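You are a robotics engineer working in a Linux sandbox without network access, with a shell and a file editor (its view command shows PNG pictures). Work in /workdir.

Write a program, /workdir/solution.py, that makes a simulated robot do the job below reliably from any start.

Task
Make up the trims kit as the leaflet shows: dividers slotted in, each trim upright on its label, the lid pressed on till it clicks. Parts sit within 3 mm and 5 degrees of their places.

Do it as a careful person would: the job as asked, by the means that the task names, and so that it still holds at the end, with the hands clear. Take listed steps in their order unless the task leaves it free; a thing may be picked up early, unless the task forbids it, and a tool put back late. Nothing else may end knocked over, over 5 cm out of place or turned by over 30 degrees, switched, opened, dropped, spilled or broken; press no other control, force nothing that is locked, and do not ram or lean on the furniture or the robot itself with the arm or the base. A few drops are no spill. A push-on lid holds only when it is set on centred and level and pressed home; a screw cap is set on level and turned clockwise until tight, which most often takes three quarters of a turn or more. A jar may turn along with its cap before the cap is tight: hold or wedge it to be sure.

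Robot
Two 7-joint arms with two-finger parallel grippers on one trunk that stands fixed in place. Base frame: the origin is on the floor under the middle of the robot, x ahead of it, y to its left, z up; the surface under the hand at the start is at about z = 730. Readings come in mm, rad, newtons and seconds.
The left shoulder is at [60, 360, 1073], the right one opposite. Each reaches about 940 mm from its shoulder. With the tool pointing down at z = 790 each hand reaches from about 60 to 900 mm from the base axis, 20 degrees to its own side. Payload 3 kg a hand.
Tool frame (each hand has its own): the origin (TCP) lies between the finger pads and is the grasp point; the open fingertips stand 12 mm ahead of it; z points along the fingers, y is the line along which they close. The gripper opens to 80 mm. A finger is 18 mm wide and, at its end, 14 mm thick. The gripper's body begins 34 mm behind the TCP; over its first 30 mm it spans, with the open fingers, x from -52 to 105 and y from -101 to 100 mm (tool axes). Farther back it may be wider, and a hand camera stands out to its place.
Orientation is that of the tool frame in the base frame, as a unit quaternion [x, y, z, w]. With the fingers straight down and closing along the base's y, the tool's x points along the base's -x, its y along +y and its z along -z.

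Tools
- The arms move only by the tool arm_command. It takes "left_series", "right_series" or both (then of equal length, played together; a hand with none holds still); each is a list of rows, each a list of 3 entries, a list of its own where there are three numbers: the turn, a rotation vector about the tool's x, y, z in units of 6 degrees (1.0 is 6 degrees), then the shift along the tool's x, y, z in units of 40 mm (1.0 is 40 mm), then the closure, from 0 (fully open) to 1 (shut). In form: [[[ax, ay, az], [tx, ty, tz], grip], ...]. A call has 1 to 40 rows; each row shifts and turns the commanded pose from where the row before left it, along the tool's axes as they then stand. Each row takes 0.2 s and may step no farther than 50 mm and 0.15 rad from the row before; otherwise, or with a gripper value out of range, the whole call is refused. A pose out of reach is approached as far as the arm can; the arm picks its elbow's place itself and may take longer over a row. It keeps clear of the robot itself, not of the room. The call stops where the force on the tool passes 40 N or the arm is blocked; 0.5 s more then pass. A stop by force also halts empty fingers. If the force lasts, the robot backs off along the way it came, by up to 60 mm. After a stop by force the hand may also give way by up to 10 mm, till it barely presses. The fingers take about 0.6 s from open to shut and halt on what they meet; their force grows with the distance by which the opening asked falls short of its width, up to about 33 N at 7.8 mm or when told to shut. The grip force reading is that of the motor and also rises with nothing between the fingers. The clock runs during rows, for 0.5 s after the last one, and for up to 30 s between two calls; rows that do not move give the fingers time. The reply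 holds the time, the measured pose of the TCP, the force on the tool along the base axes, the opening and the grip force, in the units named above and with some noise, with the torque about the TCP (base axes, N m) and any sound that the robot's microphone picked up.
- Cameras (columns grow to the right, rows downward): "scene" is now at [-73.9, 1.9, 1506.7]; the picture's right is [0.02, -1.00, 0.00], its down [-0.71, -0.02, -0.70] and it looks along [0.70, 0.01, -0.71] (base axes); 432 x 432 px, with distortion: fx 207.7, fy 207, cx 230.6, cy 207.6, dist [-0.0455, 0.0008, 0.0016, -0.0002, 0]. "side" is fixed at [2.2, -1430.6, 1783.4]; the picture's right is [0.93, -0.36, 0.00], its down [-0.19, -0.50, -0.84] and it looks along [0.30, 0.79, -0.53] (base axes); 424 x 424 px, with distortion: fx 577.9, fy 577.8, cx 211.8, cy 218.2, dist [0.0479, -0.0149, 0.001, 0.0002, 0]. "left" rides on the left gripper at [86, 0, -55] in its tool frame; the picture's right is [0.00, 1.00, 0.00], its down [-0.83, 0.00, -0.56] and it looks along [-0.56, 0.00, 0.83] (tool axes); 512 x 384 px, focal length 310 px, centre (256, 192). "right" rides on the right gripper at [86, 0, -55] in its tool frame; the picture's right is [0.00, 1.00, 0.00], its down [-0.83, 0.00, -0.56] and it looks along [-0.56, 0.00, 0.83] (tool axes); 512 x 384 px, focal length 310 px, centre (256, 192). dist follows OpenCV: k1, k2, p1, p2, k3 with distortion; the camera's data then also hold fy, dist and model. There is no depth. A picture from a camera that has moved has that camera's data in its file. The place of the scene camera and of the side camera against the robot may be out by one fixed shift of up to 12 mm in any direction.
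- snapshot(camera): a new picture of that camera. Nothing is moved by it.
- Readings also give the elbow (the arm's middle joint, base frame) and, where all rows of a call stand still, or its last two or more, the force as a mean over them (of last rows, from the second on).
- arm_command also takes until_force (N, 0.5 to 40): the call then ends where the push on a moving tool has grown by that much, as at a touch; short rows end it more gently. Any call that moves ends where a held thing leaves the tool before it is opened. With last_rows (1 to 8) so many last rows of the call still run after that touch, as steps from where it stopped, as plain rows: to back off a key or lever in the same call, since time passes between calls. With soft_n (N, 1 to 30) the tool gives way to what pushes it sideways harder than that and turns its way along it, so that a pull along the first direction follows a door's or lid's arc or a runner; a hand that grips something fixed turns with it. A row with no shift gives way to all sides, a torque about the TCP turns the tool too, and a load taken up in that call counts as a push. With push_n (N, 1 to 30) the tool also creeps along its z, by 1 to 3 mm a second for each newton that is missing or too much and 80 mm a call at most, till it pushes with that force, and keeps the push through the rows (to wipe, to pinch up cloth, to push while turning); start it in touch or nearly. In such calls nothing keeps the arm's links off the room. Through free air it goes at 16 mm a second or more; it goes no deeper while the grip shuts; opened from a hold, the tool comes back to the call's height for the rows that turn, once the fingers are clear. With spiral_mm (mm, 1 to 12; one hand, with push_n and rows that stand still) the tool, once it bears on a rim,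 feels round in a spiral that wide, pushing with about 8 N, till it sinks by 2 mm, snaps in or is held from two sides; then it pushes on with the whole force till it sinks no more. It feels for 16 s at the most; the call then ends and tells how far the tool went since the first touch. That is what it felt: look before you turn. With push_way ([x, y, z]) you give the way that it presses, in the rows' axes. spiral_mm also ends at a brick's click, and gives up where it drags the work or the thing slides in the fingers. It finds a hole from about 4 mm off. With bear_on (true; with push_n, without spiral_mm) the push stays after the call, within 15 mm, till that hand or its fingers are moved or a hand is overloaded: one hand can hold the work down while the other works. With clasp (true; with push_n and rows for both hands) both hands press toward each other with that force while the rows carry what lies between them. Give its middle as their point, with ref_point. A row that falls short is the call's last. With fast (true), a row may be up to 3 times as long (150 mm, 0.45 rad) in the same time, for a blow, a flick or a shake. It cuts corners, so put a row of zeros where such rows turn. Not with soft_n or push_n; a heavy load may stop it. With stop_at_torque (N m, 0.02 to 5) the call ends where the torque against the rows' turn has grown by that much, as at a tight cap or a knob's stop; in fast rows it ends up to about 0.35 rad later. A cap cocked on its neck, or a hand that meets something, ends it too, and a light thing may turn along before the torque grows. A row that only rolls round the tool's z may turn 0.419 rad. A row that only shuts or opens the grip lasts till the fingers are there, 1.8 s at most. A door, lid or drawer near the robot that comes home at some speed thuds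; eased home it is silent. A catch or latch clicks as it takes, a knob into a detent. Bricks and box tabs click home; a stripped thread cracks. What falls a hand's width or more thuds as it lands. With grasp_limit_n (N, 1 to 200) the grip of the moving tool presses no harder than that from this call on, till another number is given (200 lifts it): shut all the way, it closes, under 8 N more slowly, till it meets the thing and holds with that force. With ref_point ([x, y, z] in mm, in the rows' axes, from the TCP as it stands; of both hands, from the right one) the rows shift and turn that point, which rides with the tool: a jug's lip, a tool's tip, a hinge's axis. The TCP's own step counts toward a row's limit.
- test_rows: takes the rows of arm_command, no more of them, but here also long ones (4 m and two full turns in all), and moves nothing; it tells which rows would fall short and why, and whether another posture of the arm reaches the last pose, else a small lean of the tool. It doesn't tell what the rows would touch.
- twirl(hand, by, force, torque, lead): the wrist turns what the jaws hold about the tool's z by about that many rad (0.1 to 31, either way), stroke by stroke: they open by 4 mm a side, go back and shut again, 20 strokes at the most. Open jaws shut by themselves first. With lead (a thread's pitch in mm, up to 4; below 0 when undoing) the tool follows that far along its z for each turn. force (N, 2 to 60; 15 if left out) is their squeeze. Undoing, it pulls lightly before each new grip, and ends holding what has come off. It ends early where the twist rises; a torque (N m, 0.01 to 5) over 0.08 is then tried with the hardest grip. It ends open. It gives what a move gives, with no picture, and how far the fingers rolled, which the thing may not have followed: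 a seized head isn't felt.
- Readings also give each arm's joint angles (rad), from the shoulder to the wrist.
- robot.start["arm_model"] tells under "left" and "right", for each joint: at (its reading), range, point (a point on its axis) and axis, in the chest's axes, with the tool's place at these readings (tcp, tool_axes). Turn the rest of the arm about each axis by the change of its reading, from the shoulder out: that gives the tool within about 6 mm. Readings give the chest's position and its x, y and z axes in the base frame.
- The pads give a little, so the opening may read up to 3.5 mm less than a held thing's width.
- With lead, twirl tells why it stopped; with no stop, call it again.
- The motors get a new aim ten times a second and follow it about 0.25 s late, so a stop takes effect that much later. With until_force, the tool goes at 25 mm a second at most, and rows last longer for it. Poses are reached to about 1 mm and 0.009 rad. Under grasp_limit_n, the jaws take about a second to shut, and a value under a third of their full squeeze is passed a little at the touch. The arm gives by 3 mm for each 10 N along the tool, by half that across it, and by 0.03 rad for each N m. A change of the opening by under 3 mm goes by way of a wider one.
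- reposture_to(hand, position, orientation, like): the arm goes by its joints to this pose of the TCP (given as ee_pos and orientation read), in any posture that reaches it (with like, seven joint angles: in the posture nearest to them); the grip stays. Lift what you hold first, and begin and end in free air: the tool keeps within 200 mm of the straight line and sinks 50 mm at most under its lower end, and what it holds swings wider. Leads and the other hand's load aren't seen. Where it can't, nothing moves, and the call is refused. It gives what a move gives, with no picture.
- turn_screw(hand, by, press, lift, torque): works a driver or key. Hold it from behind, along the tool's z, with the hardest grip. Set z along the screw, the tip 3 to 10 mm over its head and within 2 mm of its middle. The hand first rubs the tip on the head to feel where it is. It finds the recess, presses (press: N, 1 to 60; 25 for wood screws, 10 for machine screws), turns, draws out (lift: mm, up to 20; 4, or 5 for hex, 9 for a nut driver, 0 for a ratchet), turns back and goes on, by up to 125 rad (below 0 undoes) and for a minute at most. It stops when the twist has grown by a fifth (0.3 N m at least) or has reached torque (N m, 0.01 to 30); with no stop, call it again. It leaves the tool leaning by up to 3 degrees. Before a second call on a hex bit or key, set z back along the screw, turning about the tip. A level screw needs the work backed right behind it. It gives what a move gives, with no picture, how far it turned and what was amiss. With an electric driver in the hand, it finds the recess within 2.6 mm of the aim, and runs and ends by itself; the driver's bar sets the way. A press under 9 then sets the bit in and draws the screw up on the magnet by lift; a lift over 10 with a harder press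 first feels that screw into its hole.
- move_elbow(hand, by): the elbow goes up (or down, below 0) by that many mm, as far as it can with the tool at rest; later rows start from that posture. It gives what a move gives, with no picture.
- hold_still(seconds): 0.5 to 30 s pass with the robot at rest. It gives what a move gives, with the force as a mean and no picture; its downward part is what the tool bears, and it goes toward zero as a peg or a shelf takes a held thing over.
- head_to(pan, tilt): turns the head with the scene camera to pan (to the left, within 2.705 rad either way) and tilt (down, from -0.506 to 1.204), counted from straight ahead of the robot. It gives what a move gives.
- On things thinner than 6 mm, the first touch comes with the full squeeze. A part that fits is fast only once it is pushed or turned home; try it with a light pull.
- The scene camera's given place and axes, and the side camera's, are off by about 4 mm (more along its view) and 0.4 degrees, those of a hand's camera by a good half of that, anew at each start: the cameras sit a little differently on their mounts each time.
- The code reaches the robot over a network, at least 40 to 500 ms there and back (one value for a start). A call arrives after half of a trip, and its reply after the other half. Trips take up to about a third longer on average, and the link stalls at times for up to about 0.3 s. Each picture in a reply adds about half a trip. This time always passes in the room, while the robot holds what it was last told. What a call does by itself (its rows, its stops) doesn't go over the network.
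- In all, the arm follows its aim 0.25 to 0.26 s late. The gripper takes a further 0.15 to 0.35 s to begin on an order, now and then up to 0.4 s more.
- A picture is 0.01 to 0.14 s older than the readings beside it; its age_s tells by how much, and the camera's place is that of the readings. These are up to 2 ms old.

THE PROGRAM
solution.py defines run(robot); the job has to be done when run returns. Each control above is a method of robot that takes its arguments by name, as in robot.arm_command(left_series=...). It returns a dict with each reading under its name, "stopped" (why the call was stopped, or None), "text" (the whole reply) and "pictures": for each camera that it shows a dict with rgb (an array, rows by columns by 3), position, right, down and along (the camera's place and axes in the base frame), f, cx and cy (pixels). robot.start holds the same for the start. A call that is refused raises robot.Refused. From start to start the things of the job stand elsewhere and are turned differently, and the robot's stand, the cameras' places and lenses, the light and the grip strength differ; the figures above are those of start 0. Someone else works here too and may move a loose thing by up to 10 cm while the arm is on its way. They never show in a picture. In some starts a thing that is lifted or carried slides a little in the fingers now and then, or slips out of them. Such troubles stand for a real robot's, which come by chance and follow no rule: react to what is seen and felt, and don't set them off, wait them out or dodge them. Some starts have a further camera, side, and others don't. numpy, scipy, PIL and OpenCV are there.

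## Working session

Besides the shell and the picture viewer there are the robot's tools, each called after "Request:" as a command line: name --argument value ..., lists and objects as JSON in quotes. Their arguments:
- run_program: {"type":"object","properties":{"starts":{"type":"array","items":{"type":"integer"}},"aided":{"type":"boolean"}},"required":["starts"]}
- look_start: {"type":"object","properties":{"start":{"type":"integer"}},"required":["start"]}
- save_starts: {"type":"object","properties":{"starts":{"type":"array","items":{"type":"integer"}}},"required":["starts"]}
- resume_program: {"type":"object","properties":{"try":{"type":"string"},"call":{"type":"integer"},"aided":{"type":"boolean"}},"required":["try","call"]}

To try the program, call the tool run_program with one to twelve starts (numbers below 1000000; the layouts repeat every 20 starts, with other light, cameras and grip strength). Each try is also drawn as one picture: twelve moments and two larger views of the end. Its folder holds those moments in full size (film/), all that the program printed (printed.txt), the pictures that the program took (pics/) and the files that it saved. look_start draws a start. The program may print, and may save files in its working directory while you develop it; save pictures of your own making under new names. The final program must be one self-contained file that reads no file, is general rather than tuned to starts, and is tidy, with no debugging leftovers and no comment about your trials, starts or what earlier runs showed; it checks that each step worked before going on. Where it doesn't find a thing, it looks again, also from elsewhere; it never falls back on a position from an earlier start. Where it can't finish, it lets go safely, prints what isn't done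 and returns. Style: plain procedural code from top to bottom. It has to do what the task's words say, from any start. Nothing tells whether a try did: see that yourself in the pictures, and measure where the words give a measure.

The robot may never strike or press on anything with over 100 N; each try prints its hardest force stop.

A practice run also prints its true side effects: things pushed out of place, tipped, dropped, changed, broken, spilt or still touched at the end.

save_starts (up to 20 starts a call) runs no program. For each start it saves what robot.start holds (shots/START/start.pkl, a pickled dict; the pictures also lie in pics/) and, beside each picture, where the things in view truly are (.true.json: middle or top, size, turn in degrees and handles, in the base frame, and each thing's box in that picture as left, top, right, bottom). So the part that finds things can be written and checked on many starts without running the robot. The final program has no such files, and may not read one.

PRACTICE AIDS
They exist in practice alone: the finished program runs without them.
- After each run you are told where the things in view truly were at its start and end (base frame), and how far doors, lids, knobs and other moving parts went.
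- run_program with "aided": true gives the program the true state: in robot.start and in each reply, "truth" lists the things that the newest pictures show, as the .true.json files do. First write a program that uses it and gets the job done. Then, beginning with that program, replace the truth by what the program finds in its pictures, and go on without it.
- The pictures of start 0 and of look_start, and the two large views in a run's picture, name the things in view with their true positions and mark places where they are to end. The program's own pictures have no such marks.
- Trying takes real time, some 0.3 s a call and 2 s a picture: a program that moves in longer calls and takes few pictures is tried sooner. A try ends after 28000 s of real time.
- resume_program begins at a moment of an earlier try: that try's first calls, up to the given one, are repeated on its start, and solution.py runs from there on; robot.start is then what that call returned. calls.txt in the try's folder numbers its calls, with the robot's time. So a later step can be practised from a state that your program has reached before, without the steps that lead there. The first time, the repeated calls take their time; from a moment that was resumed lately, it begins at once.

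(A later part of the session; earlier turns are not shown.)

```bash
cd /workdir && cat src/5_handling.py src/z_dev.py
```

```text
# ---------------------------------------------------------------- picking up and putting down

HOVER = 55.0
# A grasp may turn a trim over, span a thing's height, feel on for what the thing lies on, and lead straight into the case.
USUAL = dict(other_end=False, endwise=False, sink=0.0, direct=False)


def in_case(job, x, y, z):
    return np.r_[(job.case.p + job.case.R @ (x, y, 0))[:2], z]


def nearest_hand(thing):
    return "left" if thing.p is not None and thing.p[1] > 0 else "right"


def best_plan(job, options, hands, obstacles):
    """The cheapest option that a hand can reach, from a hover behind it, without touching anything."""
    if not options:
        return None
    places, turns, gaps, cost = (np.array([getattr(option, key) for option in options]) for key in ("p", "R", "gap", "cost"))
    reach = np.array([[hand in option.hands for option in options] & within_reach(hand, places, turns)
                      & within_reach(hand, places - HOVER * turns[..., 2], turns) for hand in hands])
    room = np.zeros(len(options))
    for gap in np.unique(gaps):
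        some = np.flatnonzero((gaps == gap) & reach.any(axis=0))
        room[some] = clearance(obstacles, hand_points(gap), places[some], turns[some])
    cost = np.array([cost - 2 * room.clip(0, 14) + 0.06 * degrees_between(turns, tool(job, hand)[1]) + 12 * (hand != job.busy)
                     + 4 * np.abs(twist(hand, places, turns)) + 15 * ~within_reach(hand, places, turns, 20) for hand in hands])
    cost[~(reach & (room > 2))] = np.inf
    for _ in range(12):
        h, i = np.unravel_index(cost.argmin(), cost.shape)
        if np.isinf(cost[h, i]):
            break
        if arm_can(job, hands[h], [(places[i] - HOVER * turns[i][:, 2], turns[i]), (places[i], turns[i])]):
            options[i].hand = hands[h]
            return options[i]
        cost[h, (degrees_between(turns, turns[i]) < 12) & (np.linalg.norm(places - places[i], axis=1) < 70)] = np.inf
    return None


def option(p, R, gap, cost=0.0, hands=HANDS, **more):
    return SimpleNamespace(p=p, R=R, gap=gap, cost=cost, hands=hands, **{**USUAL, **more})


def hover_over(job, thing, grasps):
    """Choose a grasp and hover behind it until a fresh look finds the thing where that grasp expects it; None if there is no grasp."""
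    last = None
    for _ in range(7):
        if thing.lost or thing.p is None:
            find_again(job, nearest_hand(thing), thing)
            last = None
        plan = best_plan(job, grasps(job, thing), HANDS, standing_about(job, thing))
        if not plan:
            return None
        if last and last.hand == plan.hand and np.linalg.norm(plan.p - last.p) < 14 and degrees_between(plan.R, last.R) < 20:
            return plan
        travel(job, plan.hand, plan.p - HOVER * plan.R[:, 2], plan.R)
        set_gap(job, plan.hand, plan.gap)
        thing.lost = not recognise(job, thing, [look(job, plan.hand, thing)])
        last = plan
    raise Mishap(f"the {thing.name} could not be pinned down")


def close_on(job, thing, plan):
    """From the hover, close the fingers on the thing; the result tells how it sits in the hand."""
    hand, back = plan.hand, -HOVER * plan.R[:, 2]
    width = 2 * thing.half[2] if plan.endwise else thing.width
    set_gap(job, hand, plan.gap)
    glide(job, hand, plan.p + 0.65 * back, plan.R)
    if not steer(job, hand, plan.p, plan.R, until_force=4) and np.linalg.norm(tool(job, hand)[0] - plan.p) > 2.5:
        shift(job, hand, back)
        raise Mishap(f"the fingers met something on the way to the {thing.name}")
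    if plan.sink:
        shift(job, hand, plan.sink * plan.R[:, 2], 1.5, until_force=3)
    set_gap(job, hand, 0)
    if not max(0.5 * width, width - 4.5) < gap_of(job, hand) < width + 2:
        set_gap(job, hand, plan.gap)
        shift(job, hand, back)
        raise Mishap(f"the fingers did not close on the {thing.name}")
    p, R = tool(job, hand)
    held = R.T @ thing.R @ turned(X, 180 * plan.other_end)
    if not plan.endwise:
        held = turned(Y, np.degrees(np.arctan2(-held[0, 2], -held[2, 2]))) @ DOWN @ turned(Z, 180 * (held[1, 1] < 0))
    return SimpleNamespace(hand=hand, thing=thing, p=R.T @ (thing.p - p) * (1, 0, 1), R=held, width=width, plan=plan)


def grasp(job, thing, plan):
    job.load = close_on(job, thing, plan)
    shift(job, plan.hand, 12 * Z, 4.0)


def feel_load(job, view):
    """Measure from the picture how a trim really sits between the fingers."""
    load = job.load
    if not load.thing.shape.turned:
        return
    p, R = view.tool
    views = [prepare(job, view, load.thing)]
    fits = [polish(views, load.thing.shape, (p + R @ load.p, R @ load.R), (1.5 * loose, 0.3, 1.5 * loose, 0, 2.5 * loose, 0), R,
                   (3, 3, 2, 2, 2, 2) + (1,) * 7) for loose in (0.4, 1.5, 3.5)]
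    fit = max(fits, key=lambda one: one.merit + 0.08 * (one is fits[0]))
    seen_p, seen_R = R.T @ (fit.p - p), R.T @ fit.R
    if fit.edges > 0.3 and (np.linalg.norm(seen_p - load.p) > 2.5 or degrees_between(seen_R, load.R) > 3):
        load.p, load.R = seen_p, seen_R


def let_go(job, gap):
    """Ease off any push, open the fingers, note where the thing is left and draw back along the tool."""
    load, job.load = job.load, None
    p, R = tool(job, load.hand)
    load.thing.p, load.thing.R = p + R @ load.p, R @ load.R
    push = job.reply[load.hand + "_force"][2]
    if push > 8:
        shift(job, load.hand, 0.25 * push * Z, 3.0, until_force=40)
    set_gap(job, load.hand, gap)
    start = tool(job, load.hand)
    clear, hover = ((start[0] - far * R[:, 2], R) for far in (21, HOVER))
    play(job, {load.hand: line(load.hand, start, clear, 6.0) + line(load.hand, clear, hover, 20.0)})


def put_back(job):
    """Set the load down where it was taken from."""
    plan = job.load.plan
    travel(job, plan.hand, plan.p + 45 * Z, plan.R)
    glide(job, plan.hand, plan.p - 3 * Z, plan.R, 5.0, until_force=6)
    let_go(job, plan.gap)


def free_spots(job, hands):
    """Bare places on the table within easy reach of one of these hands, each with what speaks against it."""
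    spots = np.array([(x, y, TABLE + 10) for x in range(370, 700, 30) for y in range(-390, 421, 30)])
    room = np.min([distance_to(other, spots) for other in standing_about(job)], axis=0)
    easy = np.any([np.linalg.norm((spots - shoulder(hand))[:, :2], axis=1) < 680 for hand in hands], axis=0)
    cost = 0.1 * np.linalg.norm(spots - job.case.p, axis=1) + 0.03 * np.linalg.norm(spots - tool(job, job.load.hand)[0], axis=1) - room.clip(0, 90)
    ranked = [(spots[i], cost[i]) for i in np.argsort(cost) if easy[i] and room[i] > 35]
    return [(spot, cost) for spot, cost in ranked[:70] if min(wood_share(job.survey, spot, radius) for radius in (15, 45)) > 0.75]


def set_down(job, ways, takers):
    """Put the load on a free spot in one of those ways, so that one of the takers can take it up afresh."""
    hand, thing = job.load.hand, job.load.thing
    shift(job, hand, 40 * Z)
    feel_load(job, photograph(job, hand))
    spots = [one for one in free_spots(job, takers) if within_reach(hand, one[0], attitude(easy_yaw(hand, one[0])), 30)]
    for _ in range(4):
        plan = best_plan(job, ways(job, thing, spots[:12]), [hand], standing_about(job))
        if not plan:
            break
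        travel(job, hand, plan.p + 60 * Z, plan.R)
        view = photograph(job, hand)
        feel_load(job, view)
        if wood_share([prepare(job, view)], plan.spot, 28 if thing.shape.turned else 55) > 0.7:
            glide(job, hand, plan.p + 12 * Z, plan.R)
            glide(job, hand, plan.p - 5 * Z, plan.R, 2.5, until_force=2.5)
            return let_go(job, plan.gap)
        spots = [one for one in spots if np.linalg.norm(one[0] - plan.spot) > 70]
    put_back(job)
    raise Mishap(f"there is no room to set the {thing.name} down")


def hover_over_case(job, tool_poses):
    """Carry the load over the case until a fresh look finds the case unmoved; then the tool pose to aim for."""
    load = job.load
    for _ in range(5):
        poses = [pose for pose in tool_poses() if within_reach(load.hand, *pose)]
        if not poses:
            put_back(job)
            raise Mishap("the case has got out of reach")
        p, R = min(poses, key=lambda pose: abs(twist(load.hand, *pose) - 0.5 * twist(load.hand, *tool(job, load.hand))))
        lowest = (hand_points(gap_of(job, load.hand), load) @ R[2]).min()
        travel(job, load.hand, np.r_[p[:2], RIM + 12 - lowest], R)
        view = photograph(job, load.hand)
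        feel_load(job, view)
        if not recognise(job, job.case, [prepare(job, view)]):
            find_again(job, load.hand, job.case)
            continue
        aim = min(tool_poses(), key=lambda pose: degrees_between(pose[1], R))
        if np.linalg.norm((aim[0] - p)[:2]) < 10 and degrees_between(aim[1], R) < 5:
            return aim
    raise Mishap("the case could not be pinned down")


def poses_to_set(job, x, y, z, yaw):
    """The two tool poses that put the load level at that place of the case, either way round."""
    turns = [job.case.R @ turned(Z, yaw + half_turn) @ job.load.R.T for half_turn in (0, 180)]
    return [(in_case(job, x, y, z) - R @ job.load.p, R) for R in turns]


def feel_for_seat(job):
    """Bear down lightly with the load and circle until it drops in."""
    hand = job.load.hand
    p, R = tool(job, hand)
    play(job, {hand: [(p, R)] * 2}, push_n=9, spiral_mm=8, push_way=(R.T @ -Z).tolist())


def fingertips_onto(job, hand, top, force, yaws=(0, 90, 180, 270)):
    """Bring the shut fingers straight down on a point until they push with that force; the height where they stop."""
    turns = [job.case.R @ turned(Z, yaw) @ DOWN for yaw in yaws]
    R = min(turns, key=lambda R: degrees_between(R, tool(job, hand)[1]) + 360 * ~within_reach(hand, top + TIP * Z, R))
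    travel(job, hand, np.r_[top[:2], RIM + HOVER], R)
    set_gap(job, hand, 0)
    steer(job, hand, np.r_[top[:2], max(top[2], DIVIDER_TOP) + TIP + 9], R, until_force=5)
    glide(job, hand, top + (TIP - 8) * Z, R, 3.0, until_force=force)
    return tool(job, hand)[0][2] - TIP


# ================= development hooks
import pickle, time, os
np.set_printoptions(suppress=True, precision=1, linewidth=200)
_LIMIT = 1500; _T0 = time.time()
_D = SimpleNamespace(n=0, job=None, truth={}, depth=0, f=open('log.txt', 'w', buffering=1))
def _log(*a): print('%5.0f' % (_D.job.reply['t'] if _D.job else 0), ' ' * _D.depth, *a, file=_D.f)
def _true(name, p, R=None):
    key = {'case': 'trims case', 'lid': 'trims case lid', 'board': 'trims kit parts board'}.get(name, name)
    c = [t for t in _D.truth.get('now', []) if (key == t['name'] or (name != 'case' and key in t['name']))]
    if not c or p is None: return ''
    t = min(c, key=lambda t: np.linalg.norm(p - t['centre']))
    if R is not None: return 'TRUE %s tilt %s' % (R.T @ (t['centre'] - p), t['tilt'])
    return 'ERR %s tilt %s yaw %s' % (p - t['centre'], t['tilt'], t['yaw'])
def _wrap(name, after=None, before=None):
    fn = globals()[name]
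    def w(*a, **k):
        if before: before(*a, **k)
        _D.depth += bool(before)
        try: r = fn(*a, **k)
        finally: _D.depth -= bool(before)
        if after: after(r, *a, **k)
        return r
    globals()[name] = w
def _yaw(R): return np.degrees(np.arctan2(R[1, 0], R[0, 0]))
def _newjob(job, robot):
    _D.job = job
    class Spy:
        start = robot.start; Refused = robot.Refused
        def __getattr__(self, n):
            def call(**k):
                r = getattr(robot, n)(**k)
                if r.get('t', 0) > _LIMIT: raise RuntimeError('dev time limit')
                if n == 'snapshot': _D.truth['now'] = r.get('truth') or []; _D.truth.setdefault('all', []).extend(_D.truth['now'])
                if n == 'reposture_to': _log('REPOSTURE', k['hand'], r[k['hand'] + '_joint angles'], r['stopped'])
                if n == 'test_rows' and 'fall short' in r['text']: _log('TEST', r['text'][:200])
                if n == 'arm_command':
                    x = [l for l in r['text'].split('\n') if not l.startswith(('left_', 'right_', 'chest', 'head', 't:')) and 'joints allow' not in l and 'stops so far' not in l and 'by as much as was asked' not in l]
                    if x: _log('REPLY', x)
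                    if r['stopped']: h = 'left' if 'left_series' in k else 'right'; _log('stop', h, r[h + '_ee_pos'], r[h + '_force'], 'gap', r[h + '_finger_gap'])
                return r
            return call
    job.robot = Spy()
_wrap('new_job', _newjob)
def _photo(v, job, hand):
    _D.n += 1; v.n = _D.n
    L = job.load
    pickle.dump(dict(jpg=cv2.imencode('.png', v.rgb)[1], hand=hand, focal=v.focal, tool=v.tool, gap=v.gap, truth=_D.truth['now'], mount=job.mount, wood=dict(job.wood),
        load=L and (L.hand, L.thing.name, L.p, L.R), things=[(t.name, t.p, t.R, t.home) for t in job.things]), open('v%03d.pkl' % _D.n, 'wb'))
_wrap('photograph', _photo)
_F = {}
def _conv(r, job, views, thing, fit, *a): _F.setdefault(id(thing), []).append((-fit.quality, 'e%.2f t%.2f s%.2f%s' % (fit.edges, fit.tones, fit.share, '' if r else ' x')))
_wrap('convincing', _conv)
def _rec(r, job, thing, views):
    if len(views) > 1: _D.truth['now'] = _D.truth['all'][:400]
    _log('see', thing.name, [v.n for v in views][:2], r, thing.p, '' if thing.p is None else 'tilt %.0f yaw %.1f' % (tilt_of(thing.R), _yaw(thing.R)), [x[1] for x in sorted(_F.pop(id(thing), []))[:2]], _true(thing.name, thing.p))
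_wrap('recognise', _rec)
_wrap('calibrate', lambda r, job: _log('mount', {h: np.round(m, 2).tolist() for h, m in job.mount.items()}, job.case.p))
_wrap('best_plan', lambda r, job, o, *a, **k: _log('plan', len(o), r and (r.hand, r.p, 'lean %.0f gap %.0f cost %.0f' % (tilt_of(-r.R), r.gap, r.cost), 'direct' * r.direct, 'endwise' * r.endwise, 'onward' * bool(getattr(r, 'onward', 0)))))
def _pitch(R): return np.degrees(np.arctan2(-R[0, 2], -R[2, 2]))
_wrap('grasp', lambda r, job, t, g: _log('held', t.name, 'ENDWISE' * g.endwise, gap_of(job, g.hand), job.load.p, 'pitch %.1f' % _pitch(job.load.R)))
_P = []
_wrap('polish', lambda r, *a, **k: (_P.append(r), _P.__delitem__(slice(0, -3))))
def _feel0(job, v): _D.was = job.load.p, job.load.R
def _feel(r, job, v):
    L = job.load; p, R = v.tool; tr = _true(L.thing.name, p + R @ _D.was[0], R)
    if not L.thing.shape.turned: return _log('inhand', v.n, tr)
    f = max(_P, key=lambda one: one.merit + 0.08 * (one is _P[0]))
    _log('inhand', v.n, _D.was[0], 'pitch %.1f' % _pitch(_D.was[1]), 'SEEN', R.T @ (f.p - p) - _D.was[0], '%.1f m%.2f' % (_pitch(R.T @ f.R) - _pitch(_D.was[1]), f.merit), 'TAKEN' * (L.p is not _D.was[0]), 'gap', v.gap, tr)
_wrap('feel_load', _feel, _feel0)
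_wrap('travel', lambda r, job, hand, p, R: (elbow_swing(job, hand) > 1.0 or np.linalg.norm(tool(job, hand)[0] - p) > 4) and _log('JOINTS', hand, job.reply[hand + '_joint angles'], 'short', tool(job, hand)[0] - p))
_wrap('let_go', None, lambda job, gap: _log('let go', tool(job, job.load.hand)[0], 'gap %.1f -> %.1f' % (gap_of(job, job.load.hand), gap), job.reply[job.load.hand + '_force']))
_wrap('off_label', lambda r, job, t, views, *a: _log('off', t.name, [v.n for v in views], r, _true(t.name, cell_of(job, t, CASE_FLOOR + t.half[2]) + (0 if r is None else r))))
_wrap('fingertips_onto', lambda r, job, hand, top, *f: _log('fingertips', top, '%.1f' % r))
for _n in ('retrieve', 'hand_over', 'slot_divider', 'place_trim', 'press_lid_on', 'find_again', 'set_down', 'put_back', 'check_trims', 'slide_case', 'feel_for_seat'):
    _wrap(_n, None, (lambda n: lambda job, *a: _log(n.upper(), *[getattr(x, 'name', '') for x in a], 'cpu %.0f wall %.0f' % (time.process_time(), time.time() - _T0)))(_n))
_wrap('search_dropped', lambda f, views, d, *a: _log('dropped', [v.n for v in views][:3], a[1], f and (f.p, 'e%.2f t%.2f s%.2f tilt %.0f' % (f.edges, f.tones, f.share, tilt_of(f.R)), _true(d.name, f.p))))
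_print = print
def print(*a, **k):
    if 'file' not in k: _log('PRINT', *a)
    _print(*a, **k)
def _result(r, job):
    T = job.robot.snapshot(camera='scene').get('truth') or []
    c = [t for t in T if t['name'] == 'trims case']
    if not c: return _log('RESULT no truth')
    cp = np.array(c[0]['centre']); out = []
    yaw = _yaw(job.case.R); yaw += np.clip((c[0]['yaw'] - yaw + 90) % 180 - 90 - np.clip((c[0]['yaw'] - yaw + 90) % 180 - 90, -0.5, 0.5), -90, 90)
    Rc = turned(Z, yaw)
    want = [(d.name, (d.slot[0], 0, 0)) for d in job.dividers] + [(t.name, (CELL_X[t.cell[0]], CELL_Y * t.cell[1], t.half[2] - 20)) for t in job.trims] + [('case lid', (0, 0, 33))]
    for name, w in want:
        e = min(((np.linalg.norm((t['centre'] - cp) @ Rc - w), t['tilt']) for t in T if name in t['name']), default=(99, 99))
        out.append((round(float(e[0]), 1), e[1], name))
    _log('RESULT', 'OK' if all(e < 3 and t < 5 for e, t, _ in out) else 'BAD', sorted(out)[::-1][:3], 'tilt', max(o[1] for o in out))
_wrap('withdraw', _result)
```

```bash
cd /workdir && sed -n 1,290p src/6_job.py
```

```text
# ---------------------------------------------------------------- the case

def case_in_reach(job, offset, spare):
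    """Whether, with the case shifted so, some hand reaches every cell, and the hand by the rack every slot."""
    def reaches(hand, x, y, spare):
        p = in_case(job, x, y, DIVIDER_TOP) + offset
        return within_reach(hand, p, attitude(easy_yaw(hand, p)), spare)

    return (all(reaches(nearest_hand(job.lid), x, y, spare) for x in SLOTS for y in (-15, 15))
            and all(any(reaches(hand, x, y, spare) for hand in HANDS) for x in CELL_X for y in (-CELL_Y, CELL_Y)))


def rim_grasps(job, case):
    places = [(x, y, 0) for x in (-91, -30, 30, 91) for y in (-67.5, 67.5)] + [(x, y, 90) for x in (-123.5, 123.5) for y in (-33, 33)]
    return [option(in_case(job, x, y, RIM + TIP - 5.5), case.R @ turned(Z, yaw + half_turn) @ DOWN, 18.0, np.hypot(x, y) / 8)
            for x, y, yaw in places for half_turn in (0, 180)]


def slide_case(job, clear_of=None):
    """Slide the case by its rim, the shortest free way, to where all of it is in reach and it is well clear of that thing."""
    case = job.case
    plan = hover_over(job, case, rim_grasps)
    skirt = case.p + block(-125, 125, -69, 69, -22, -10, 10) @ case.R.T
    others = standing_about(job, case)
    allowed = [min(8.0, distance_to(other, skirt).min() - 0.5) for other in others]
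    offsets = sorted((np.array([x, y, 0.0]) for x in range(-200, 101, 10) for y in range(-200, 201, 10)), key=np.linalg.norm)
    for offset in offsets if plan else ():
        swept = skirt + np.linspace(0, 1, 15)[:, None, None] * offset
        if (case_in_reach(job, offset, 18) and within_reach(plan.hand, plan.p + offset, plan.R)
                and (not clear_of or distance_to(case, clear_of.p - offset) > distance_to(case, clear_of.p) + 35)
                and all(distance_to(other, swept).min() > least for other, least in zip(others, allowed))):
            break
    else:
        raise Mishap("there is no free way to slide the case")
    if glide(job, plan.hand, plan.p, plan.R, 5.0, until_force=4):
        set_gap(job, plan.hand, 0)
        if gap_of(job, plan.hand) > 1.5:
            shift(job, plan.hand, offset, 5.0, until_force=9)
            case.p = case.p + (tool(job, plan.hand)[0] - plan.p) * (1, 1, 0)
    set_gap(job, plan.hand, plan.gap)
    shift(job, plan.hand, HOVER * Z)
    if not recognise(job, case, [look(job, plan.hand)]):
        find_again(job, plan.hand, case)
    if not case_in_reach(job, np.zeros(3), 4):
        raise Mishap("the case did not come along")


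def pick_up(job, thing, grasps):
    """Take the thing, having first slid the case if that is partly out of reach or stands in the hand's way."""
    if job.busy and elbow_swing(job, job.busy) > 1.4:
        park(job, job.busy)
    if not case_in_reach(job, np.zeros(3), 4):
        slide_case(job)
    for second_look in (False, True):
        plan = hover_over(job, thing, grasps)
        if plan:
            return grasp(job, thing, plan)
        if second_look and distance_to(job.case, thing.p) < 130:
            slide_case(job, thing)
        thing.lost = True
    raise Mishap(f"no hand can get at the {thing.name}")


# ---------------------------------------------------------------- the dividers

MEETING = np.array([540.0, 0.0, 900.0])


def hands_for_slots(job):
    return [hand for hand in HANDS if within_reach(hand, job.case.p, attitude(easy_yaw(hand, job.case.p)))]


def divider_grasps(job, divider):
    """From above; a short one a little off its middle, so that the fingers miss the long one that it crosses."""
    turns = [divider.R @ turned(Z, half_turn) @ DOWN for half_turn in (0, 180)]
    along = 13.5 if divider.slot[1] else 0
    return [option(divider.p + 15 * Z + along * R[:, 0], R, gap, 18 - gap, hands_for_slots(job)) for R in turns for gap in (17.0, 11.0)]


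def other_hand(hand):
    return HANDS[1 - HANDS.index(hand)]


def dropped_grasps(job, divider):
    """Pinches on a long edge and spans across the height; best are those that lead on to the slot or to the other hand."""
    takers, end = hands_for_slots(job), divider.half[0] - 13
    givers = [other_hand(hand) for hand in takers]
    options = []
    for along in np.r_[13.5, 26, np.arange(end, 35, -13)] * [[1], [-1]]:
        for quarter in range(4):
            for half_turn in (0, 180):
                for roll in range(-30, 31, 10):
                    R = divider.R @ turned(X, 90 * quarter) @ turned(Z, half_turn) @ DOWN @ turned(X, roll)
                    for x in along if R[2, 2] < -0.6 else ():
                        middle, cost = divider.p + x * divider.R[:, 0], abs(roll) + 0.3 * tilt_of(-R)
                        if quarter % 2:
                            p = middle - (TIP + 1.5 - 20 * abs(np.sin(np.radians(roll)))) * R[:, 2]
                            for gap in 40 * np.cos(np.radians(roll)) + np.array([14, 8]):
                                options.append(option(p, R, gap, cost + 200 + 0.3 * abs(x) - gap, endwise=True, sink=7.0, onward=None))
                                if 50 < abs(x) < 75 and abs(roll) <= 10:
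                                    options.append(option(p, R, gap, cost + 120 - gap, givers, endwise=True, sink=7.0, onward=hand_over))
                            continue
                        for out, gap in ((15, 17.0), (15, 11.0), (22, 17.0), (22, 11.0)):
                            p = middle + (1 - quarter) * 15 * divider.R[:, 2] - (out - 15) * R[:, 2]
                            gap += (32.5 - out) * np.tan(np.radians(abs(roll))) // 2 * 2
                            options.append(option(p, R, gap, cost + 200 + 0.3 * abs(x) + 2 * out - gap, onward=None))
                            if quarter == 0 and abs(x) < 0.62 * divider.half[0]:
                                options.append(option(p, R, gap, cost + 0.5 * abs(x) + 2 * out - gap, takers, direct=True, onward=None))
    return options


def ways_to_lay_flat(job, divider, spots):
    """Tool poses that lay the held divider on a spot, or stand it there so aslant that it falls flat."""
    load = job.load
    points, options = hand_points(gap_of(job, load.hand), load), []
    for yaw in range(0, 360, 30):
        R = turned(Z, yaw) @ DOWN @ turned(X, 0 if load.plan.endwise else 26)
        span = np.outer(np.linspace(-1, 1, 9), R @ load.R[:, 0] * divider.half[0])
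        for spot, cost in spots:
            room = min(distance_to(other, spot + span).min() for other in standing_about(job))
            if room > 40 and (spot + span)[:, 0].min() > 335:
                p = np.r_[(spot - R @ load.p)[:2], TABLE + 3 - (points @ R[2]).min()]
                options.append(option(p, R, load.width + 20, cost - min(room, 80), spot=spot))
    return options


def hand_over(job, divider):
    """Hold the spanned divider aslant in front of the robot, for the other hand to take it by its top edge."""
    giver, taker = job.load.hand, other_hand(job.load.hand)
    turns = [turned(X, -45 * SIDE[taker]) @ turned(Z, half_turn) @ job.load.R.T for half_turn in (0, 180)]
    R = min(turns, key=lambda R: R[2, 2])
    travel(job, giver, MEETING - R @ job.load.p, R)
    p, R = tool(job, giver)
    divider.p, divider.R = p + R @ job.load.p, R @ job.load.R
    beyond = (divider.p - p) @ divider.R[:, 0]
    plan = option(divider.p + divider.R @ (np.sign(beyond) * max(80 - abs(beyond), 14), 0, 15), divider.R @ DOWN, 20.0, hand=taker)
    if abs(twist(taker, plan.p, plan.R)) > np.pi / 2:
        plan.R = plan.R @ turned(Z, 180)
    try:
        glide(job, taker, plan.p - 2 * HOVER * plan.R[:, 2], plan.R, 40.0)
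        taken = close_on(job, divider, plan)
    except Mishap:
        glide(job, taker, PARKED[taker], DOWN, 40.0)
        raise
    taken.plan = job.load.plan
    let_go(job, 60)
    job.load = taken
    park(job, giver)
    job.busy = taker


def retrieve(job, divider):
    """One move with a dropped divider; True once a hand holds it by its top edge, or it has fallen into its slot."""
    find_dropped(job, divider)
    slot = job.case.R @ turned(Z, divider.slot[1])
    if np.linalg.norm((divider.p - in_case(job, divider.slot[0], 0, 0))[:2]) < 4 and abs(divider.R[:, 1] @ slot[:, 1]) > 0.995:
        return divider.R[2, 2] > 0.9
    plan = best_plan(job, dropped_grasps(job, divider), HANDS, in_parts(job))
    if not plan:
        raise Mishap(f"no hand can get at the {divider.name}")
    travel(job, plan.hand, plan.p - HOVER * plan.R[:, 2], plan.R)
    grasp(job, divider, plan)
    if plan.onward:
        plan.onward(job, divider)
    elif not plan.direct:
        set_down(job, ways_to_lay_flat, [other_hand(hand) for hand in hands_for_slots(job)])
    return bool(job.load)


def enter_case(job, p, R):
    """Dip the divider's nearer end into the case, slide it up to its wall and level it; then both ends are in.

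    If it meets something, how far it has pushed the case tells how it sits off in the fingers."""
    load, hand = job.load, job.load.hand
    half_length, slot = load.thing.half[0], (load.thing.slot[0], 0, RIM)
    along = R @ load.R[:, 0]
    along *= np.sign(along @ (shoulder(hand) - p))
    level = p + (RIM - 8 - CASE_FLOOR) * Z
    pivot = np.r_[(level + R @ load.p + half_length * along)[:2], RIM]
    tip = rotation(np.cross(Z, along) * 11 / half_length)
    dipped, push, play_in_slot = pivot + tip @ (level - pivot), 0.4 + half_length / 60, 1.1

    def gets_to(place, turn, force):
        return any(glide(job, hand, place, turn, 3.0, until_force=force) for _ in range(2))

    glide(job, hand, dipped - 5 * along + 20 * Z, tip @ R)
    near_end_in = gets_to(dipped - 5 * along, tip @ R, 3)
    if (near_end_in and gets_to(dipped + (push + play_in_slot) * along, tip @ R, 12)
            and gets_to(level + (push - 0.3) * along, R, 3)):
        return p + push * along
    shift(job, hand, 30 * Z, 8.0)
    before = in_case(job, *slot)
    recognise(job, job.case, [look(job, hand)])
    pushed = (in_case(job, *slot) - before) @ along
    off = 5 if not near_end_in else min(pushed - push, 8) if pushed > 0.8 else -4
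    load.p = load.p + off * along @ R
    raise Mishap(f"the {load.thing.name} caught on the case")


def slot_divider(job, divider):
    """Lower the divider into its slot by feel. One that sticks part way is pressed down, since it would lift the case."""
    x, yaw = divider.slot
    if not job.load and not divider.home:
        if not divider.lost:
            pick_up(job, divider, divider_grasps)
        elif not retrieve(job, divider):
            return False
    seated = False
    if job.load:
        hand = job.load.hand
        p, R = hover_over_case(job, lambda: poses_to_set(job, x, 0, CASE_FLOOR + 20, yaw))
        p = enter_case(job, p, R)
        glide(job, hand, p - 6 * Z, R, 5.0, until_force=9)
        if tool(job, hand)[0][2] > p[2] + 12:
            feel_for_seat(job)
        seated = abs(tool(job, hand)[0][2] - p[2]) < 1.5
    divider.home, divider.lost = True, False
    job.case.shape = case_shape([one.slot for one in job.dividers if one.home])
    if job.load:
        let_go(job, 12)
    if not seated:
        press_divider(job, divider)
    return True


def press_divider(job, divider):
    """Press a divider down near both ends and feel whether its top is then at the right height."""
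    x, yaw = divider.slot
    hand = job.busy if job.busy in hands_for_slots(job) else nearest_hand(job.case)
    for _ in range(3):
        if not recognise(job, job.case, [look(job, hand)]):
            find_again(job, hand, job.case)
        heights = [fingertips_onto(job, hand, in_case(job, x + along * (yaw == 0), along * (yaw != 0), DIVIDER_TOP), 16, (yaw + 90, yaw - 90))
                   for along in (0.65 * divider.half[0], -0.65 * divider.half[0])]
        shift(job, hand, 45 * Z)
        proud = np.abs(np.array(heights) - DIVIDER_TOP).max()
        if proud < 1.5:
            return
    if proud > 3:
        job.faults.append(f"the {divider.name} is not right down in its slot")


# ---------------------------------------------------------------- the trims

# The fingers fit a cell only at this angle to its sides, and only down to this height round the widest trims.
CELL_ANGLE = 39.5
LOWEST_TIP = CASE_FLOOR + 28.5


def cell_of(job, trim, z):
    return in_case(job, CELL_X[trim.cell[0]], CELL_Y * trim.cell[1], z)


def cell_turns(job):
    return [job.case.R @ turned(Z, yaw + half_turn) @ DOWN for yaw in (CELL_ANGLE, -CELL_ANGLE) for half_turn in (0, 180)]


def lowest_tip(trim):
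    return LOWEST_TIP - (17 - trim.half[0]) * 0.7


def hands_for_cell(job, trim):
    return [hand for hand in HANDS if any(within_reach(hand, cell_of(job, trim, DIVIDER_TOP), R) for R in cell_turns(job))]


def endwise_grasps(trim):
    """Grasps by the two ends, for a trim that lies alongside something."""
    heading = np.degrees(np.arctan2(trim.R[1, 2], trim.R[0, 2]))
    turns = [turned(Z, heading + quarter) @ DOWN @ turned(Y, slant) for quarter in (90, -90) for slant in range(-45, 46, 15)]
    return [option(trim.p - back * R[:, 2], R, 2 * trim.half[2] + spare, 300 + 0.4 * tilt_of(-R) + back - spare, endwise=True)
            for R in turns for back in (0, 4, 8, 12) for spare in (16, 9)]


def trim_grasps(job, trim):
    """Grasps by the top that can go straight into the cell, and deeper or slanted ones for a stop on the way."""
    radius, _, top = trim.half
    upright = tilt_of(trim.R) < 1
    placers = hands_for_cell(job, trim)
    lap = max(6.5, CASE_FLOOR + 2 * top - lowest_tip(trim))
    axis = trim.R[:, 2]
    level = turned(Z, 0 if upright else np.degrees(np.arctan2(axis[1], axis[0]))) @ turned(Y, tilt_of(trim.R))
    options = []
    for other_end in (False, True) if trim.two_ended and tilt_of(trim.R) > 60 else (False,):
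        frame = level @ turned(X, 180 * other_end)
        for spin in turned(Z, np.arange(0, 360, 15.0)):
            for slant in (0, 10, -10, 20, -20, 30, -30, 38, -38, 45, -45, 60, -60, 75, -75, 90, -90, 105, -105, 120, -120):
                R = frame @ spin @ DOWN @ turned(Y, -slant)
                if R[2, 2] > -0.6 or abs(R[2, 1]) > (0.4 if tilt_of(trim.R) < 60 else 0.1):
```

```bash
cd /workdir && sed -n 291,520p src/6_job.py; cat dev/harness.py dev/x9.py dev/e.py
```

```text
                    continue
                cost = 100 + 100 * (abs(slant) > 45) + 0.4 * tilt_of(-R) + 0.4 * abs(slant) + 40 * abs(R[2, 1])
                for gap, cramp in ((2 * radius + 18, 0), (2 * radius + 9, 14)):
                    options += [option(trim.p + (top - 11) * frame[:, 2] - back * R[:, 2], R, gap, cost + cramp + back ** 2 / 5,
                                       other_end=other_end) for back in range(0, 17 if upright and abs(slant) < 40 else 9, 4)]
                    if upright and slant == 0:
                        options.append(option(trim.p + (top - lap + TIP) * Z, R, gap, cramp, placers, direct=True))
    return options + (endwise_grasps(trim) if tilt_of(trim.R) > 75 else [])


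def ways_to_set_down(job, trim, spots):
    """Tool poses that stand the held trim on a spot, or else lay it with its top toward the robot."""
    load = job.load
    slant = 90 if load.plan.endwise else np.degrees(np.arctan2(-load.R[0, 2], -load.R[2, 2]))
    options = []
    for tilt, extra in ((0, 0), (4, 8), (8, 16), (12, 28), (16, 45), (90, 150)):
        pitch = slant - np.sign(slant) * tilt
        for yaw in range(0, 360, 30) if abs(pitch) < 52 and (tilt <= abs(slant) or tilt == 90) else ():
            R = turned(Z, yaw) @ DOWN @ turned(Y, -pitch)
            axis = R @ load.R[:, 2]
            height = TABLE + abs(axis[2]) * trim.half[2] + np.hypot(*axis[:2]) * trim.half[0]
            facing = 40 * axis[0] if tilt == 90 else 25 * -R[0, 2]
            options += [option(np.r_[spot[:2], height] - R @ load.p, R, load.width + 20, cost + extra + facing, spot=spot)
                        for spot, cost in spots]
    return options


def lower_into_cell(job, trim):
    """Stand the held trim on its label; False, with the trim still held, if it sits too badly in the fingers."""
    load, hand = job.load, job.load.hand
    p, R = hover_over_case(job, lambda: [(cell_of(job, trim, DIVIDER_TOP), R) for R in cell_turns(job)])
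    foot = R @ (load.p - trim.half[2] * load.R[:, 2])
    height = max(CASE_FLOOR + 0.7 - foot[2], lowest_tip(trim) + TIP)
    if tilt_of(R @ load.R) > 7 or np.linalg.norm(foot[:2]) > 4 or height + foot[2] > CASE_FLOOR + 11:
        return False
    leeway = 1.0 + 0.7 * (17 - trim.half[0])
    p = np.r_[p[:2] - foot[:2] * min(1.0, leeway / np.linalg.norm(foot[:2])), height]
    steer(job, hand, np.r_[p[:2], max(height, RIM + TIP) + 4], R, until_force=3)
    steer(job, hand, p, R, until_force=3)
    if tool(job, hand)[0][2] + foot[2] > CASE_FLOOR + 12:
        shift(job, hand, 45 * Z, 8.0)
        raise Mishap(f"the {trim.name} met something on the way into its cell")
    trim.home = True
    let_go(job, max(gap_of(job, hand) + 3.3, 2 * trim.half[0] + 1.2 + leeway))
    return True


def off_label(job, trim, views, clearly=0.4):
    """How far the trim stands from the middle of its label, or None if it isn't seen upright in its cell."""
    middle = cell_of(job, trim, CASE_FLOOR + trim.half[2])
    if match(views, trim.in_cell, middle[None], np.eye(3)[None], 0)[2][0] < 0.3:
        return None
    fit = max((polish(views, trim.in_cell, (middle, np.eye(3)), (loose, loose, 0, 0, 0, 0)) for loose in (1.5, 6, 9)),
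              key=lambda one: one.merit)
    return fit.p - middle if fit.edges > clearly and fit.tones > 0.15 else None


def hand_for_cell(job, trim):
    placers = hands_for_cell(job, trim) or [nearest_hand(job.case)]
    return job.busy if job.busy in placers else placers[0]


def look_into_cell(job, trim, wrist=None):
    """Views of the trim's cell: from where the hand is, if it is just above, or with the wrist turned by that much."""
    hand = hand_for_cell(job, trim)
    if wrist is None and np.linalg.norm(tool(job, hand)[0] - cell_of(job, trim, RIM + 45)) < 30:
        views = [look(job, hand)]
    else:
        views = look_at(job, hand, cell_of(job, trim, DIVIDER_TOP), 170, wrist or 0)
    if recognise(job, job.case, views):
        return views
    find_again(job, hand, job.case)
    return []


def centre_on_label(job, trim):
    """Check the trim from above and, while it is off the middle of its label, slide it with a fingertip."""
    off = np.zeros(3)
    for wrist in (0, 0, 90, -90, 45, -45):
        off = off_label(job, trim, look_into_cell(job, trim, wrist if off is None else None))
        if off is not None and np.linalg.norm(off) < 1.7:
            return True
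        if off is not None:
            hand = hand_for_cell(job, trim)
            fingertips_onto(job, hand, cell_of(job, trim, CASE_FLOOR + 2 * trim.half[2]) + off, 2)
            p, R = tool(job, hand)
            play(job, {hand: [(p, R)] * 3 + line(hand, (p, R), (p - off, R), 0.6) + [(p - off, R)] * 2}, push_n=2.5)
            shift(job, hand, (RIM + 45 - p[2]) * Z, 8.0)
    return False


def place_trim(job, trim):
    """One move with the trim: into its cell if it can go straight there, else to a better place."""
    if trim.lost and off_label(job, trim, look_into_cell(job, trim, 0), 0.52) is not None:
        trim.lost, trim.home = False, True
    if not trim.home:
        if not job.load:
            pick_up(job, trim, trim_grasps)
        if not (job.load.plan.direct and lower_into_cell(job, trim)):
            set_down(job, ways_to_set_down, hands_for_cell(job, trim))
            return False
    centre_on_label(job, trim)
    return True


def check_trims(job, case):
    """Look over the filled case, and closely at any trim that seems to be off its label."""
    hand = nearest_hand(case)
    views = look_at(job, hand, case.p, 230, slant=10)
    if not recognise(job, case, views):
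        find_again(job, hand, case)
        return False
    offs = [off_label(job, trim, views) for trim in job.trims]
    for trim, off in zip(job.trims, offs):
        if (off is None or np.linalg.norm(off) > 2) and not centre_on_label(job, trim):
            job.faults.append(f"the {trim.name} does not stand squarely on its label")
    return True


# ---------------------------------------------------------------- the lid

def lid_grasps(job, lid):
    """Across the handle, leaning no more than the reach calls for."""
    options = []
    for half_turn in (0, 180):
        for pitch in range(-28, 29, 4):
            for roll in range(-18, 19, 3):
                R = lid.R @ turned(Z, half_turn) @ DOWN @ turned(Y, pitch) @ turned(X, roll)
                rise = 11.5 + 9 * abs(np.sin(np.radians(pitch))) + 28 * abs(np.sin(np.radians(roll)))
                options.append(option(lid.p + rise * lid.R[:, 2], R, 32.0, 2 * abs(pitch) + 5 * abs(roll)))
    return options


def press_lid_on(job, lid):
    """Set the lid on the rim and press it till it clicks; while it doesn't, lift it and try a little to one side."""
    if lid.home:
        return True
    if not job.load:
        pick_up(job, lid, lid_grasps)
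    hand = job.load.hand
    for x, y in ((0, 0), (4, 0), (-4, 0), (0, 2.5), (0, -2.5), (8, 0), (-8, 0)):
        p, R = hover_over_case(job, lambda: poses_to_set(job, x, y, RIM - 6 + lid.half[2], 0))
        job.clicked = False
        if steer(job, hand, p + 13 * Z, R, until_force=6):
            glide(job, hand, p - 8 * Z, R, 2.0, until_force=6)
        for force in (28, 34):
            if not job.clicked:
                shift(job, hand, -16 * Z, 1.3, until_force=max(1.0, force - job.reply[hand + "_force"][2]))
        if job.clicked:
            lid.home = True
            let_go(job, 40)
            return True
        shift(job, hand, 15 * Z, 4.0)
    put_back(job)
    raise Mishap("the lid does not click on")


# ---------------------------------------------------------------- the whole job

def new_job(robot):
    job = SimpleNamespace(robot=robot, reply=robot.start, grip=dict.fromkeys(HANDS, 0.0), load=None, busy=None, wood={},
                          mount={hand: np.zeros(6) for hand in HANDS}, survey=[], faults=[], clicked=False)
    job.case = new_thing("case", (125, 69, 26), case_shape([]), [(0, 26)], supports=(TABLE,), seeds=2000)
    job.leaflet, job.lid = leaflet_thing(), lid_thing()
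    job.dividers = [divider_thing("long divider", 121, SLOTS, (0, 0))] + [divider_thing("short divider", 65, (), (x, 90)) for x in SLOTS]
    job.trims = [trim_thing(name, make, colour, (column, row)) for name, make, colour, column, row in KIT]
    small = sorted(job.trims + [trim_thing(*spare, None) for spare in SPARES], key=lambda trim: -np.hypot(*TONES[trim.colour][2:]))
    job.boards = [board_thing(), board_thing()]
    job.things = [job.case, job.leaflet, job.lid, *job.dividers, *job.boards, *small]
    return job


def persist(job, step, thing):
    """Repeat a step until it says that it is done; False after too many mishaps, with the hand empty."""
    mishaps = 0
    for _ in range(16):
        try:
            if step(job, thing):
                return True
        except (Mishap, job.robot.Refused) as mishap:
            print(f"{mishap}; trying again")
            mishaps += 1
            if mishaps == 6:
                break
    if job.load:
        put_back(job)
    return False


def withdraw(job):
    """Let go of any load and take the hand well clear of the kit."""
    for _ in range(3):
        try:
            if job.load:
                put_back(job)
            if job.busy:
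                park(job, job.busy)
        except (Mishap, job.robot.Refused) as mishap:
            print(f"While taking the hand clear: {mishap}")


def run(robot):
    job = new_job(robot)
    try:
        take_stock(job)
        if all(persist(job, slot_divider, divider) and not job.faults for divider in job.dividers):
            left_over = [trim for trim in job.trims if not persist(job, place_trim, trim)]
            if all([persist(job, place_trim, trim) for trim in left_over]):
                persist(job, check_trims, job.case)
                persist(job, press_lid_on, job.lid)
    except (Mishap, robot.Refused) as mishap:
        print(f"Stopping: {mishap}")
    withdraw(job)
    job.faults += [f"the {thing.name} is not in place" for thing in job.dividers + job.trims + [job.lid] if not thing.home]
    print("Not done: " + "; ".join(job.faults) if job.faults else "The kit is made up and the lid has clicked on.")


# ================= resume harness
def _view(job, run, n):
    d = pickle.load(open(f'/workdir/runs/{run}/v{n:03d}.pkl', 'rb'))
    rgb = cv2.imdecode(d['jpg'], 1)
    return prepare(job, aim_view(job, SimpleNamespace(hand=d['hand'], rgb=rgb, focal=d['focal'], centre=(np.array(rgb.shape[1::-1]) - 1) / 2, tool=d['tool'], gap=d['gap'], n=n)))
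def _rebuild(robot, run, n, busy=None):
    job = new_job(robot)
    d = pickle.load(open(f'/workdir/runs/{run}/v{n:03d}.pkl', 'rb'))
    job.mount, job.wood = d['mount'], d['wood']
    job.survey = [_view(job, run, k) for k in range(1, 13)]
    for t, (name, p, R, home) in zip(job.things, d['things']): t.p, t.R, t.home = p, R, home
    job.case.shape = case_shape([one.slot for one in job.dividers if one.home])
    job.busy = busy or d['hand']
    for h in HANDS: job.grip[h] = float(np.clip(1 - gap_of(job, h) / 80, 0, 1))
    if d['load']:
        h, name, p, R = d['load'][:4]
        t = [t for t in job.things if t.name == name and not t.home][0]
        job.grip[h] = 1.0
        Rt = t.R @ R.T
        job.load = SimpleNamespace(hand=h, thing=t, p=p, R=R, width=t.width, plan=option(t.p - Rt @ p, Rt, t.width + 16, hand=h, direct=True))
    return job
def _state(job, hand, *names):
    v = photograph(job, hand)
    for name in names:
        key = {'case': 'trims case', 'lid': 'trims case lid'}.get(name, name)
        for t in _D.truth['now']:
            if key == t['name'] or (name != 'case' and key in t['name']): _log('STATE', v.n, name, t['centre'], 'tilt', t['tilt'], 'yaw', t['yaw'])
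    return v
def _drop(job):
    L, job.load = job.load, None
    set_gap(job, L.hand, 70)
    here = tool(job, L.hand)[0]
    shift(job, L.hand, 30 * Z)
    set_gap(job, L.hand, 0)
    L.thing.p, L.thing.lost = np.r_[here[:2] + (20, -25), TABLE + L.thing.half[2]], True
_SLIP = SimpleNamespace(row=None)
_play = play
def play(job, paths, **options):
    """Emulated slip: the fingers open a little in one row of the next long carry."""
    L = job.load
    if L and _SLIP.row is not None and not options and len(paths.get(L.hand, ())) > 8:
        poses = paths[L.hand]
        k = min(_SLIP.row, len(poses) - 1); _SLIP.row = None
        rows = rows_for(job, L.hand, poses[:k + 3])
        for row in rows[k:]: row[2] = 1 - (L.width + 6) / 80
        job.reply = job.robot.arm_command(**{L.hand + '_series': rows})
        job.reply = job.robot.arm_command(**{L.hand + '_series': [[[0, 0, 0], [0, 0, 0], 1 - (L.width + 9) / 80]] * 2})
        job.reply = job.robot.arm_command(**{L.hand + '_series': [[[0, 0, 0], [0, 0, 0], 1.0]] * 4})
        _log('EMULATED SLIP row', k, 'of', len(poses), tool(job, L.hand)[0])
        check_load(job)
        raise Mishap('emulated slip failed')
    return _play(job, paths, **options)
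def run(robot):
    job = new_job(robot)
    rng = np.random.default_rng(int(abs(robot.start['left_force'][0] * 1000 + robot.start['left_ee_pos'][0] * 10)))
    take_stock(job)
    for i, d in enumerate(job.dividers):
        _SLIP.row = int(rng.integers(4, 14))
        if not persist(job, slot_divider, d):
            _log('FAILED', i)
            break
    withdraw(job)
"""Offline helpers on the real program's code."""
import sys, pickle, glob, importlib.util, numpy as np, cv2
from types import SimpleNamespace
src = ''.join(open(f).read() for f in sorted(glob.glob('/workdir/src/[1-9]_*.py')))
exec(src, globals())
np.set_printoptions(suppress=True, precision=1, linewidth=200)
def load(run, n, hide_load=True):
    d = pickle.load(open(f'/workdir/runs/{run}/v{n:03d}.pkl', 'rb'))
    job = new_job(SimpleNamespace(start={}))
    job.mount, job.wood = d['mount'], d['wood']
    if not job.wood or n <= 18:
        last = pickle.load(open(sorted(glob.glob(f'/workdir/runs/{run}/v*.pkl'))[-1], 'rb'))
        job.mount, job.wood = last['mount'], last['wood']
    for t, (name, p, R, home) in zip(job.things, d['things']): t.p, t.R, t.home = p, R, home
    job.case.shape = case_shape([one.slot for one in job.dividers if one.home])
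    if d['load']:
        h, name, p, R = d['load'][:4]
        cands = [t for t in job.things if t.name == name and not t.home]
        job.load = SimpleNamespace(hand=h, thing=cands[0], p=p, R=R)
    rgb = cv2.imdecode(d['jpg'], 1)
    v = aim_view(job, SimpleNamespace(hand=d['hand'], rgb=rgb, focal=d['focal'], centre=(np.array(rgb.shape[1::-1]) - 1) / 2, tool=d['tool'], gap=d['gap'], n=n, truth=d['truth']))
    return job, prepare(job, v, None if hide_load or not job.load else job.load.thing)
def thing(job, name): return next(t for t in job.things if t.name == name)
def truth(v, name):
    key = {'case': 'trims case', 'lid': 'trims case lid'}.get(name, name)
    return [t for t in v.truth if key == t['name'] or (name != 'case' and key in t['name'])]
def draw(v, items, scale=2, crop=None):
    im = cv2.resize(v.rgb, None, fx=scale, fy=scale, interpolation=cv2.INTER_CUBIC)
    for shape, p, R, col in items:
        if shape.turned:
            e = R.T @ (v.eye - p); R = R @ rotation(Z * np.arctan2(e[1], e[0]))
        e = R.T @ (v.eye - p); n = shape.count
        face = np.maximum(*(((e - shape.points[:n]) * f[:n]).sum(1) for f in shape.faces)) > 0
        for u in pixels(v, p + shape.points[:n][face] @ R.T):
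            cv2.circle(im, tuple(int(x) for x in np.clip((u + 0.5) * scale - 0.5, -999, 9999).round()), 1, col, -1)
    if crop is not None: x0, y0, x1, y1 = (int(c * scale) for c in crop); im = im[max(y0,0):y1, max(x0,0):x1]
    return im
def sheet(ims, cols=2, out='/workdir/v/m1.png'):
    h = max(i.shape[0] for i in ims); w = max(i.shape[1] for i in ims)
    rows = (len(ims) + cols - 1) // cols
    S = np.zeros((rows * h, cols * w, 3), np.uint8)
    for k, i in enumerate(ims): S[k // cols * h:k // cols * h + i.shape[0], k % cols * w:k % cols * w + i.shape[1]] = i
    cv2.imwrite(out, S[..., ::-1])
if __name__ == '__main__':
    run = sys.argv[1]; ns = [int(a) for a in sys.argv[2:]]
    ims = []
    for n in ns:
        d = pickle.load(open(f'/workdir/runs/{run}/v{n:03d}.pkl', 'rb')); im = cv2.imdecode(d['jpg'], 1).copy()
        if len(ns) <= 2: im = cv2.resize(im, None, fx=1.5, fy=1.5, interpolation=cv2.INTER_CUBIC)
        cv2.putText(im, str(n), (4, 16), 0, 0.6, (255, 255, 0), 2); ims.append(im)
    sheet(ims, 2 if len(ims) <= 4 else 3)
```

```bash
cd /workdir && awk '$1>=72' runs/031_start0/log.txt | grep -vE "see case|inhand|fingertips|SLOT_DIV|stop " | cut -c1-210 | tail -40; ls runs/031_start0 | tail -22 | tr '\n' ' '
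```

```text
  229   RETRIEVE short divider cpu 55 wall 268
  244    dropped [25, 26, 27] 120 (array([675.2,  40.6, 772.8]), 'e0.83 t0.55 s1.75 tilt 77', 'ERR [ 0.2 -0.4  0.8] tilt 77 yaw -43.0')
  244    plan 360 ('right', array([701.8,  11.4, 809.4]), 'lean 32 gap 54 cost 76', '', 'endwise', 'onward')
  265    held short divider ENDWISE 38.7 [51. -0.  7.] pitch 149.1
  265    HAND_OVER short divider cpu 61 wall 299
  269     JOINTS right [-0.576, 0.878, 1.115, 2.131, -0.005, 0.286, 0.25] short [-1.1  1.4  0.8]
  281     let go [590.2  -3.7 905.8] gap 38.9 -> 60.0 [0.4, -0.9, -0.5]
  289     JOINTS right [-2.513, 0.613, 2.063, 2.653, -0.679, 0.93, 0.086] short [-0.1  0.2  0.4]
  289     REPOSTURE right [-0.459, -0.311, 0.042, 2.693, 0.021, 0.763, -0.438] None
  307   let go [663.7  90.  770.4] gap 2.8 -> 12.0 [0.1, 0.2, 1.1]
  314   plan 4 ('right', array([ 621.5, -378.6,  773. ]), 'lean 0 gap 17 cost 1', '', '', '')
  320   see short divider [29] True [ 621.1 -365.4  758. ] tilt 0 yaw 90.1 ['e0.67 t0.71 s0.59'] ERR [ 0.1 -0.4  0. ] tilt 0 yaw -90.0
  320   plan 4 ('right', array([ 621.2, -378.9,  773. ]), 'lean 0 gap 17 cost 1', '', '', '')
  329   held short divider  2.5 [-14.   -0.   15.1] pitch 0.4
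  337   EMULATED SLIP row 11 of 19 [682.1 -57.5 830.7]
  338  PRINT the short divider slipped out of the fingers; trying again
  338   RETRIEVE short divider cpu 61 wall 363
  342    JOINTS right [0.012, 0.284, 0.257, 2.044, -0.101, 0.824, -0.817] short [-1.   3.2  4. ]
  353    dropped [30, 31, 32] 120 (array([ 665. , -135.8,  736.2]), 'e1.13 t0.69 s1.80 tilt 95', 'ERR [0.  0.2 0.2] tilt 96 yaw -19.0')
  353    plan 248 None
  353  PRINT no hand can get at the short divider; trying again
  353   RETRIEVE short divider cpu 67 wall 380
  373    dropped [33, 34, 35] 120 (array([ 665. , -135.6,  736.2]), 'e1.14 t0.70 s1.81 tilt 95', 'ERR [-0.   0.4  0.2] tilt 96 yaw -19.0')
  373    plan 248 None
  373  PRINT no hand can get at the short divider; trying again
  373   RETRIEVE short divider cpu 73 wall 399
  393    dropped [36, 37, 38] 120 (array([ 665.2, -135.6,  735.9]), 'e1.14 t0.70 s1.80 tilt 95', 'ERR [ 0.2  0.4 -0.1] tilt 96 yaw -19.0')
  393    plan 248 None
  393  PRINT no hand can get at the short divider; trying again
  393   RETRIEVE short divider cpu 78 wall 418
  414    dropped [39, 40, 41] 120 (array([ 664.8, -135.7,  736.1]), 'e1.15 t0.70 s1.81 tilt 95', 'ERR [-0.2  0.3  0.1] tilt 96 yaw -19.0')
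  414    plan 248 None
  414  PRINT no hand can get at the short divider; trying again
  414   RETRIEVE short divider cpu 83 wall 438
  433    dropped [42, 43, 44] 120 (array([ 664.9, -135.6,  736.4]), 'e1.15 t0.70 s1.83 tilt 95', 'ERR [-0.1  0.4  0.4] tilt 96 yaw -19.0')
  433    plan 248 None
  433  PRINT no hand can get at the short divider; trying again
  433  FAILED 2
  442  REPOSTURE right [-0.454, -0.309, 0.037, 2.691, 0.014, 0.761, -0.426] None
  444  RESULT BAD [(507.2, 0, 'needle tube'), (428.5, 0, 'red spool'), (423.5, 0, 'white spool')] tilt 96
v023.pkl v024.pkl v025.pkl v026.pkl v027.pkl v028.pkl v029.pkl v030.pkl v031.pkl v032.pkl v033.pkl v034.pkl v035.pkl v036.pkl v037.pkl v038.pkl v039.pkl v040.pkl v041.pkl v042.pkl v043.pkl v044.pkl 
```

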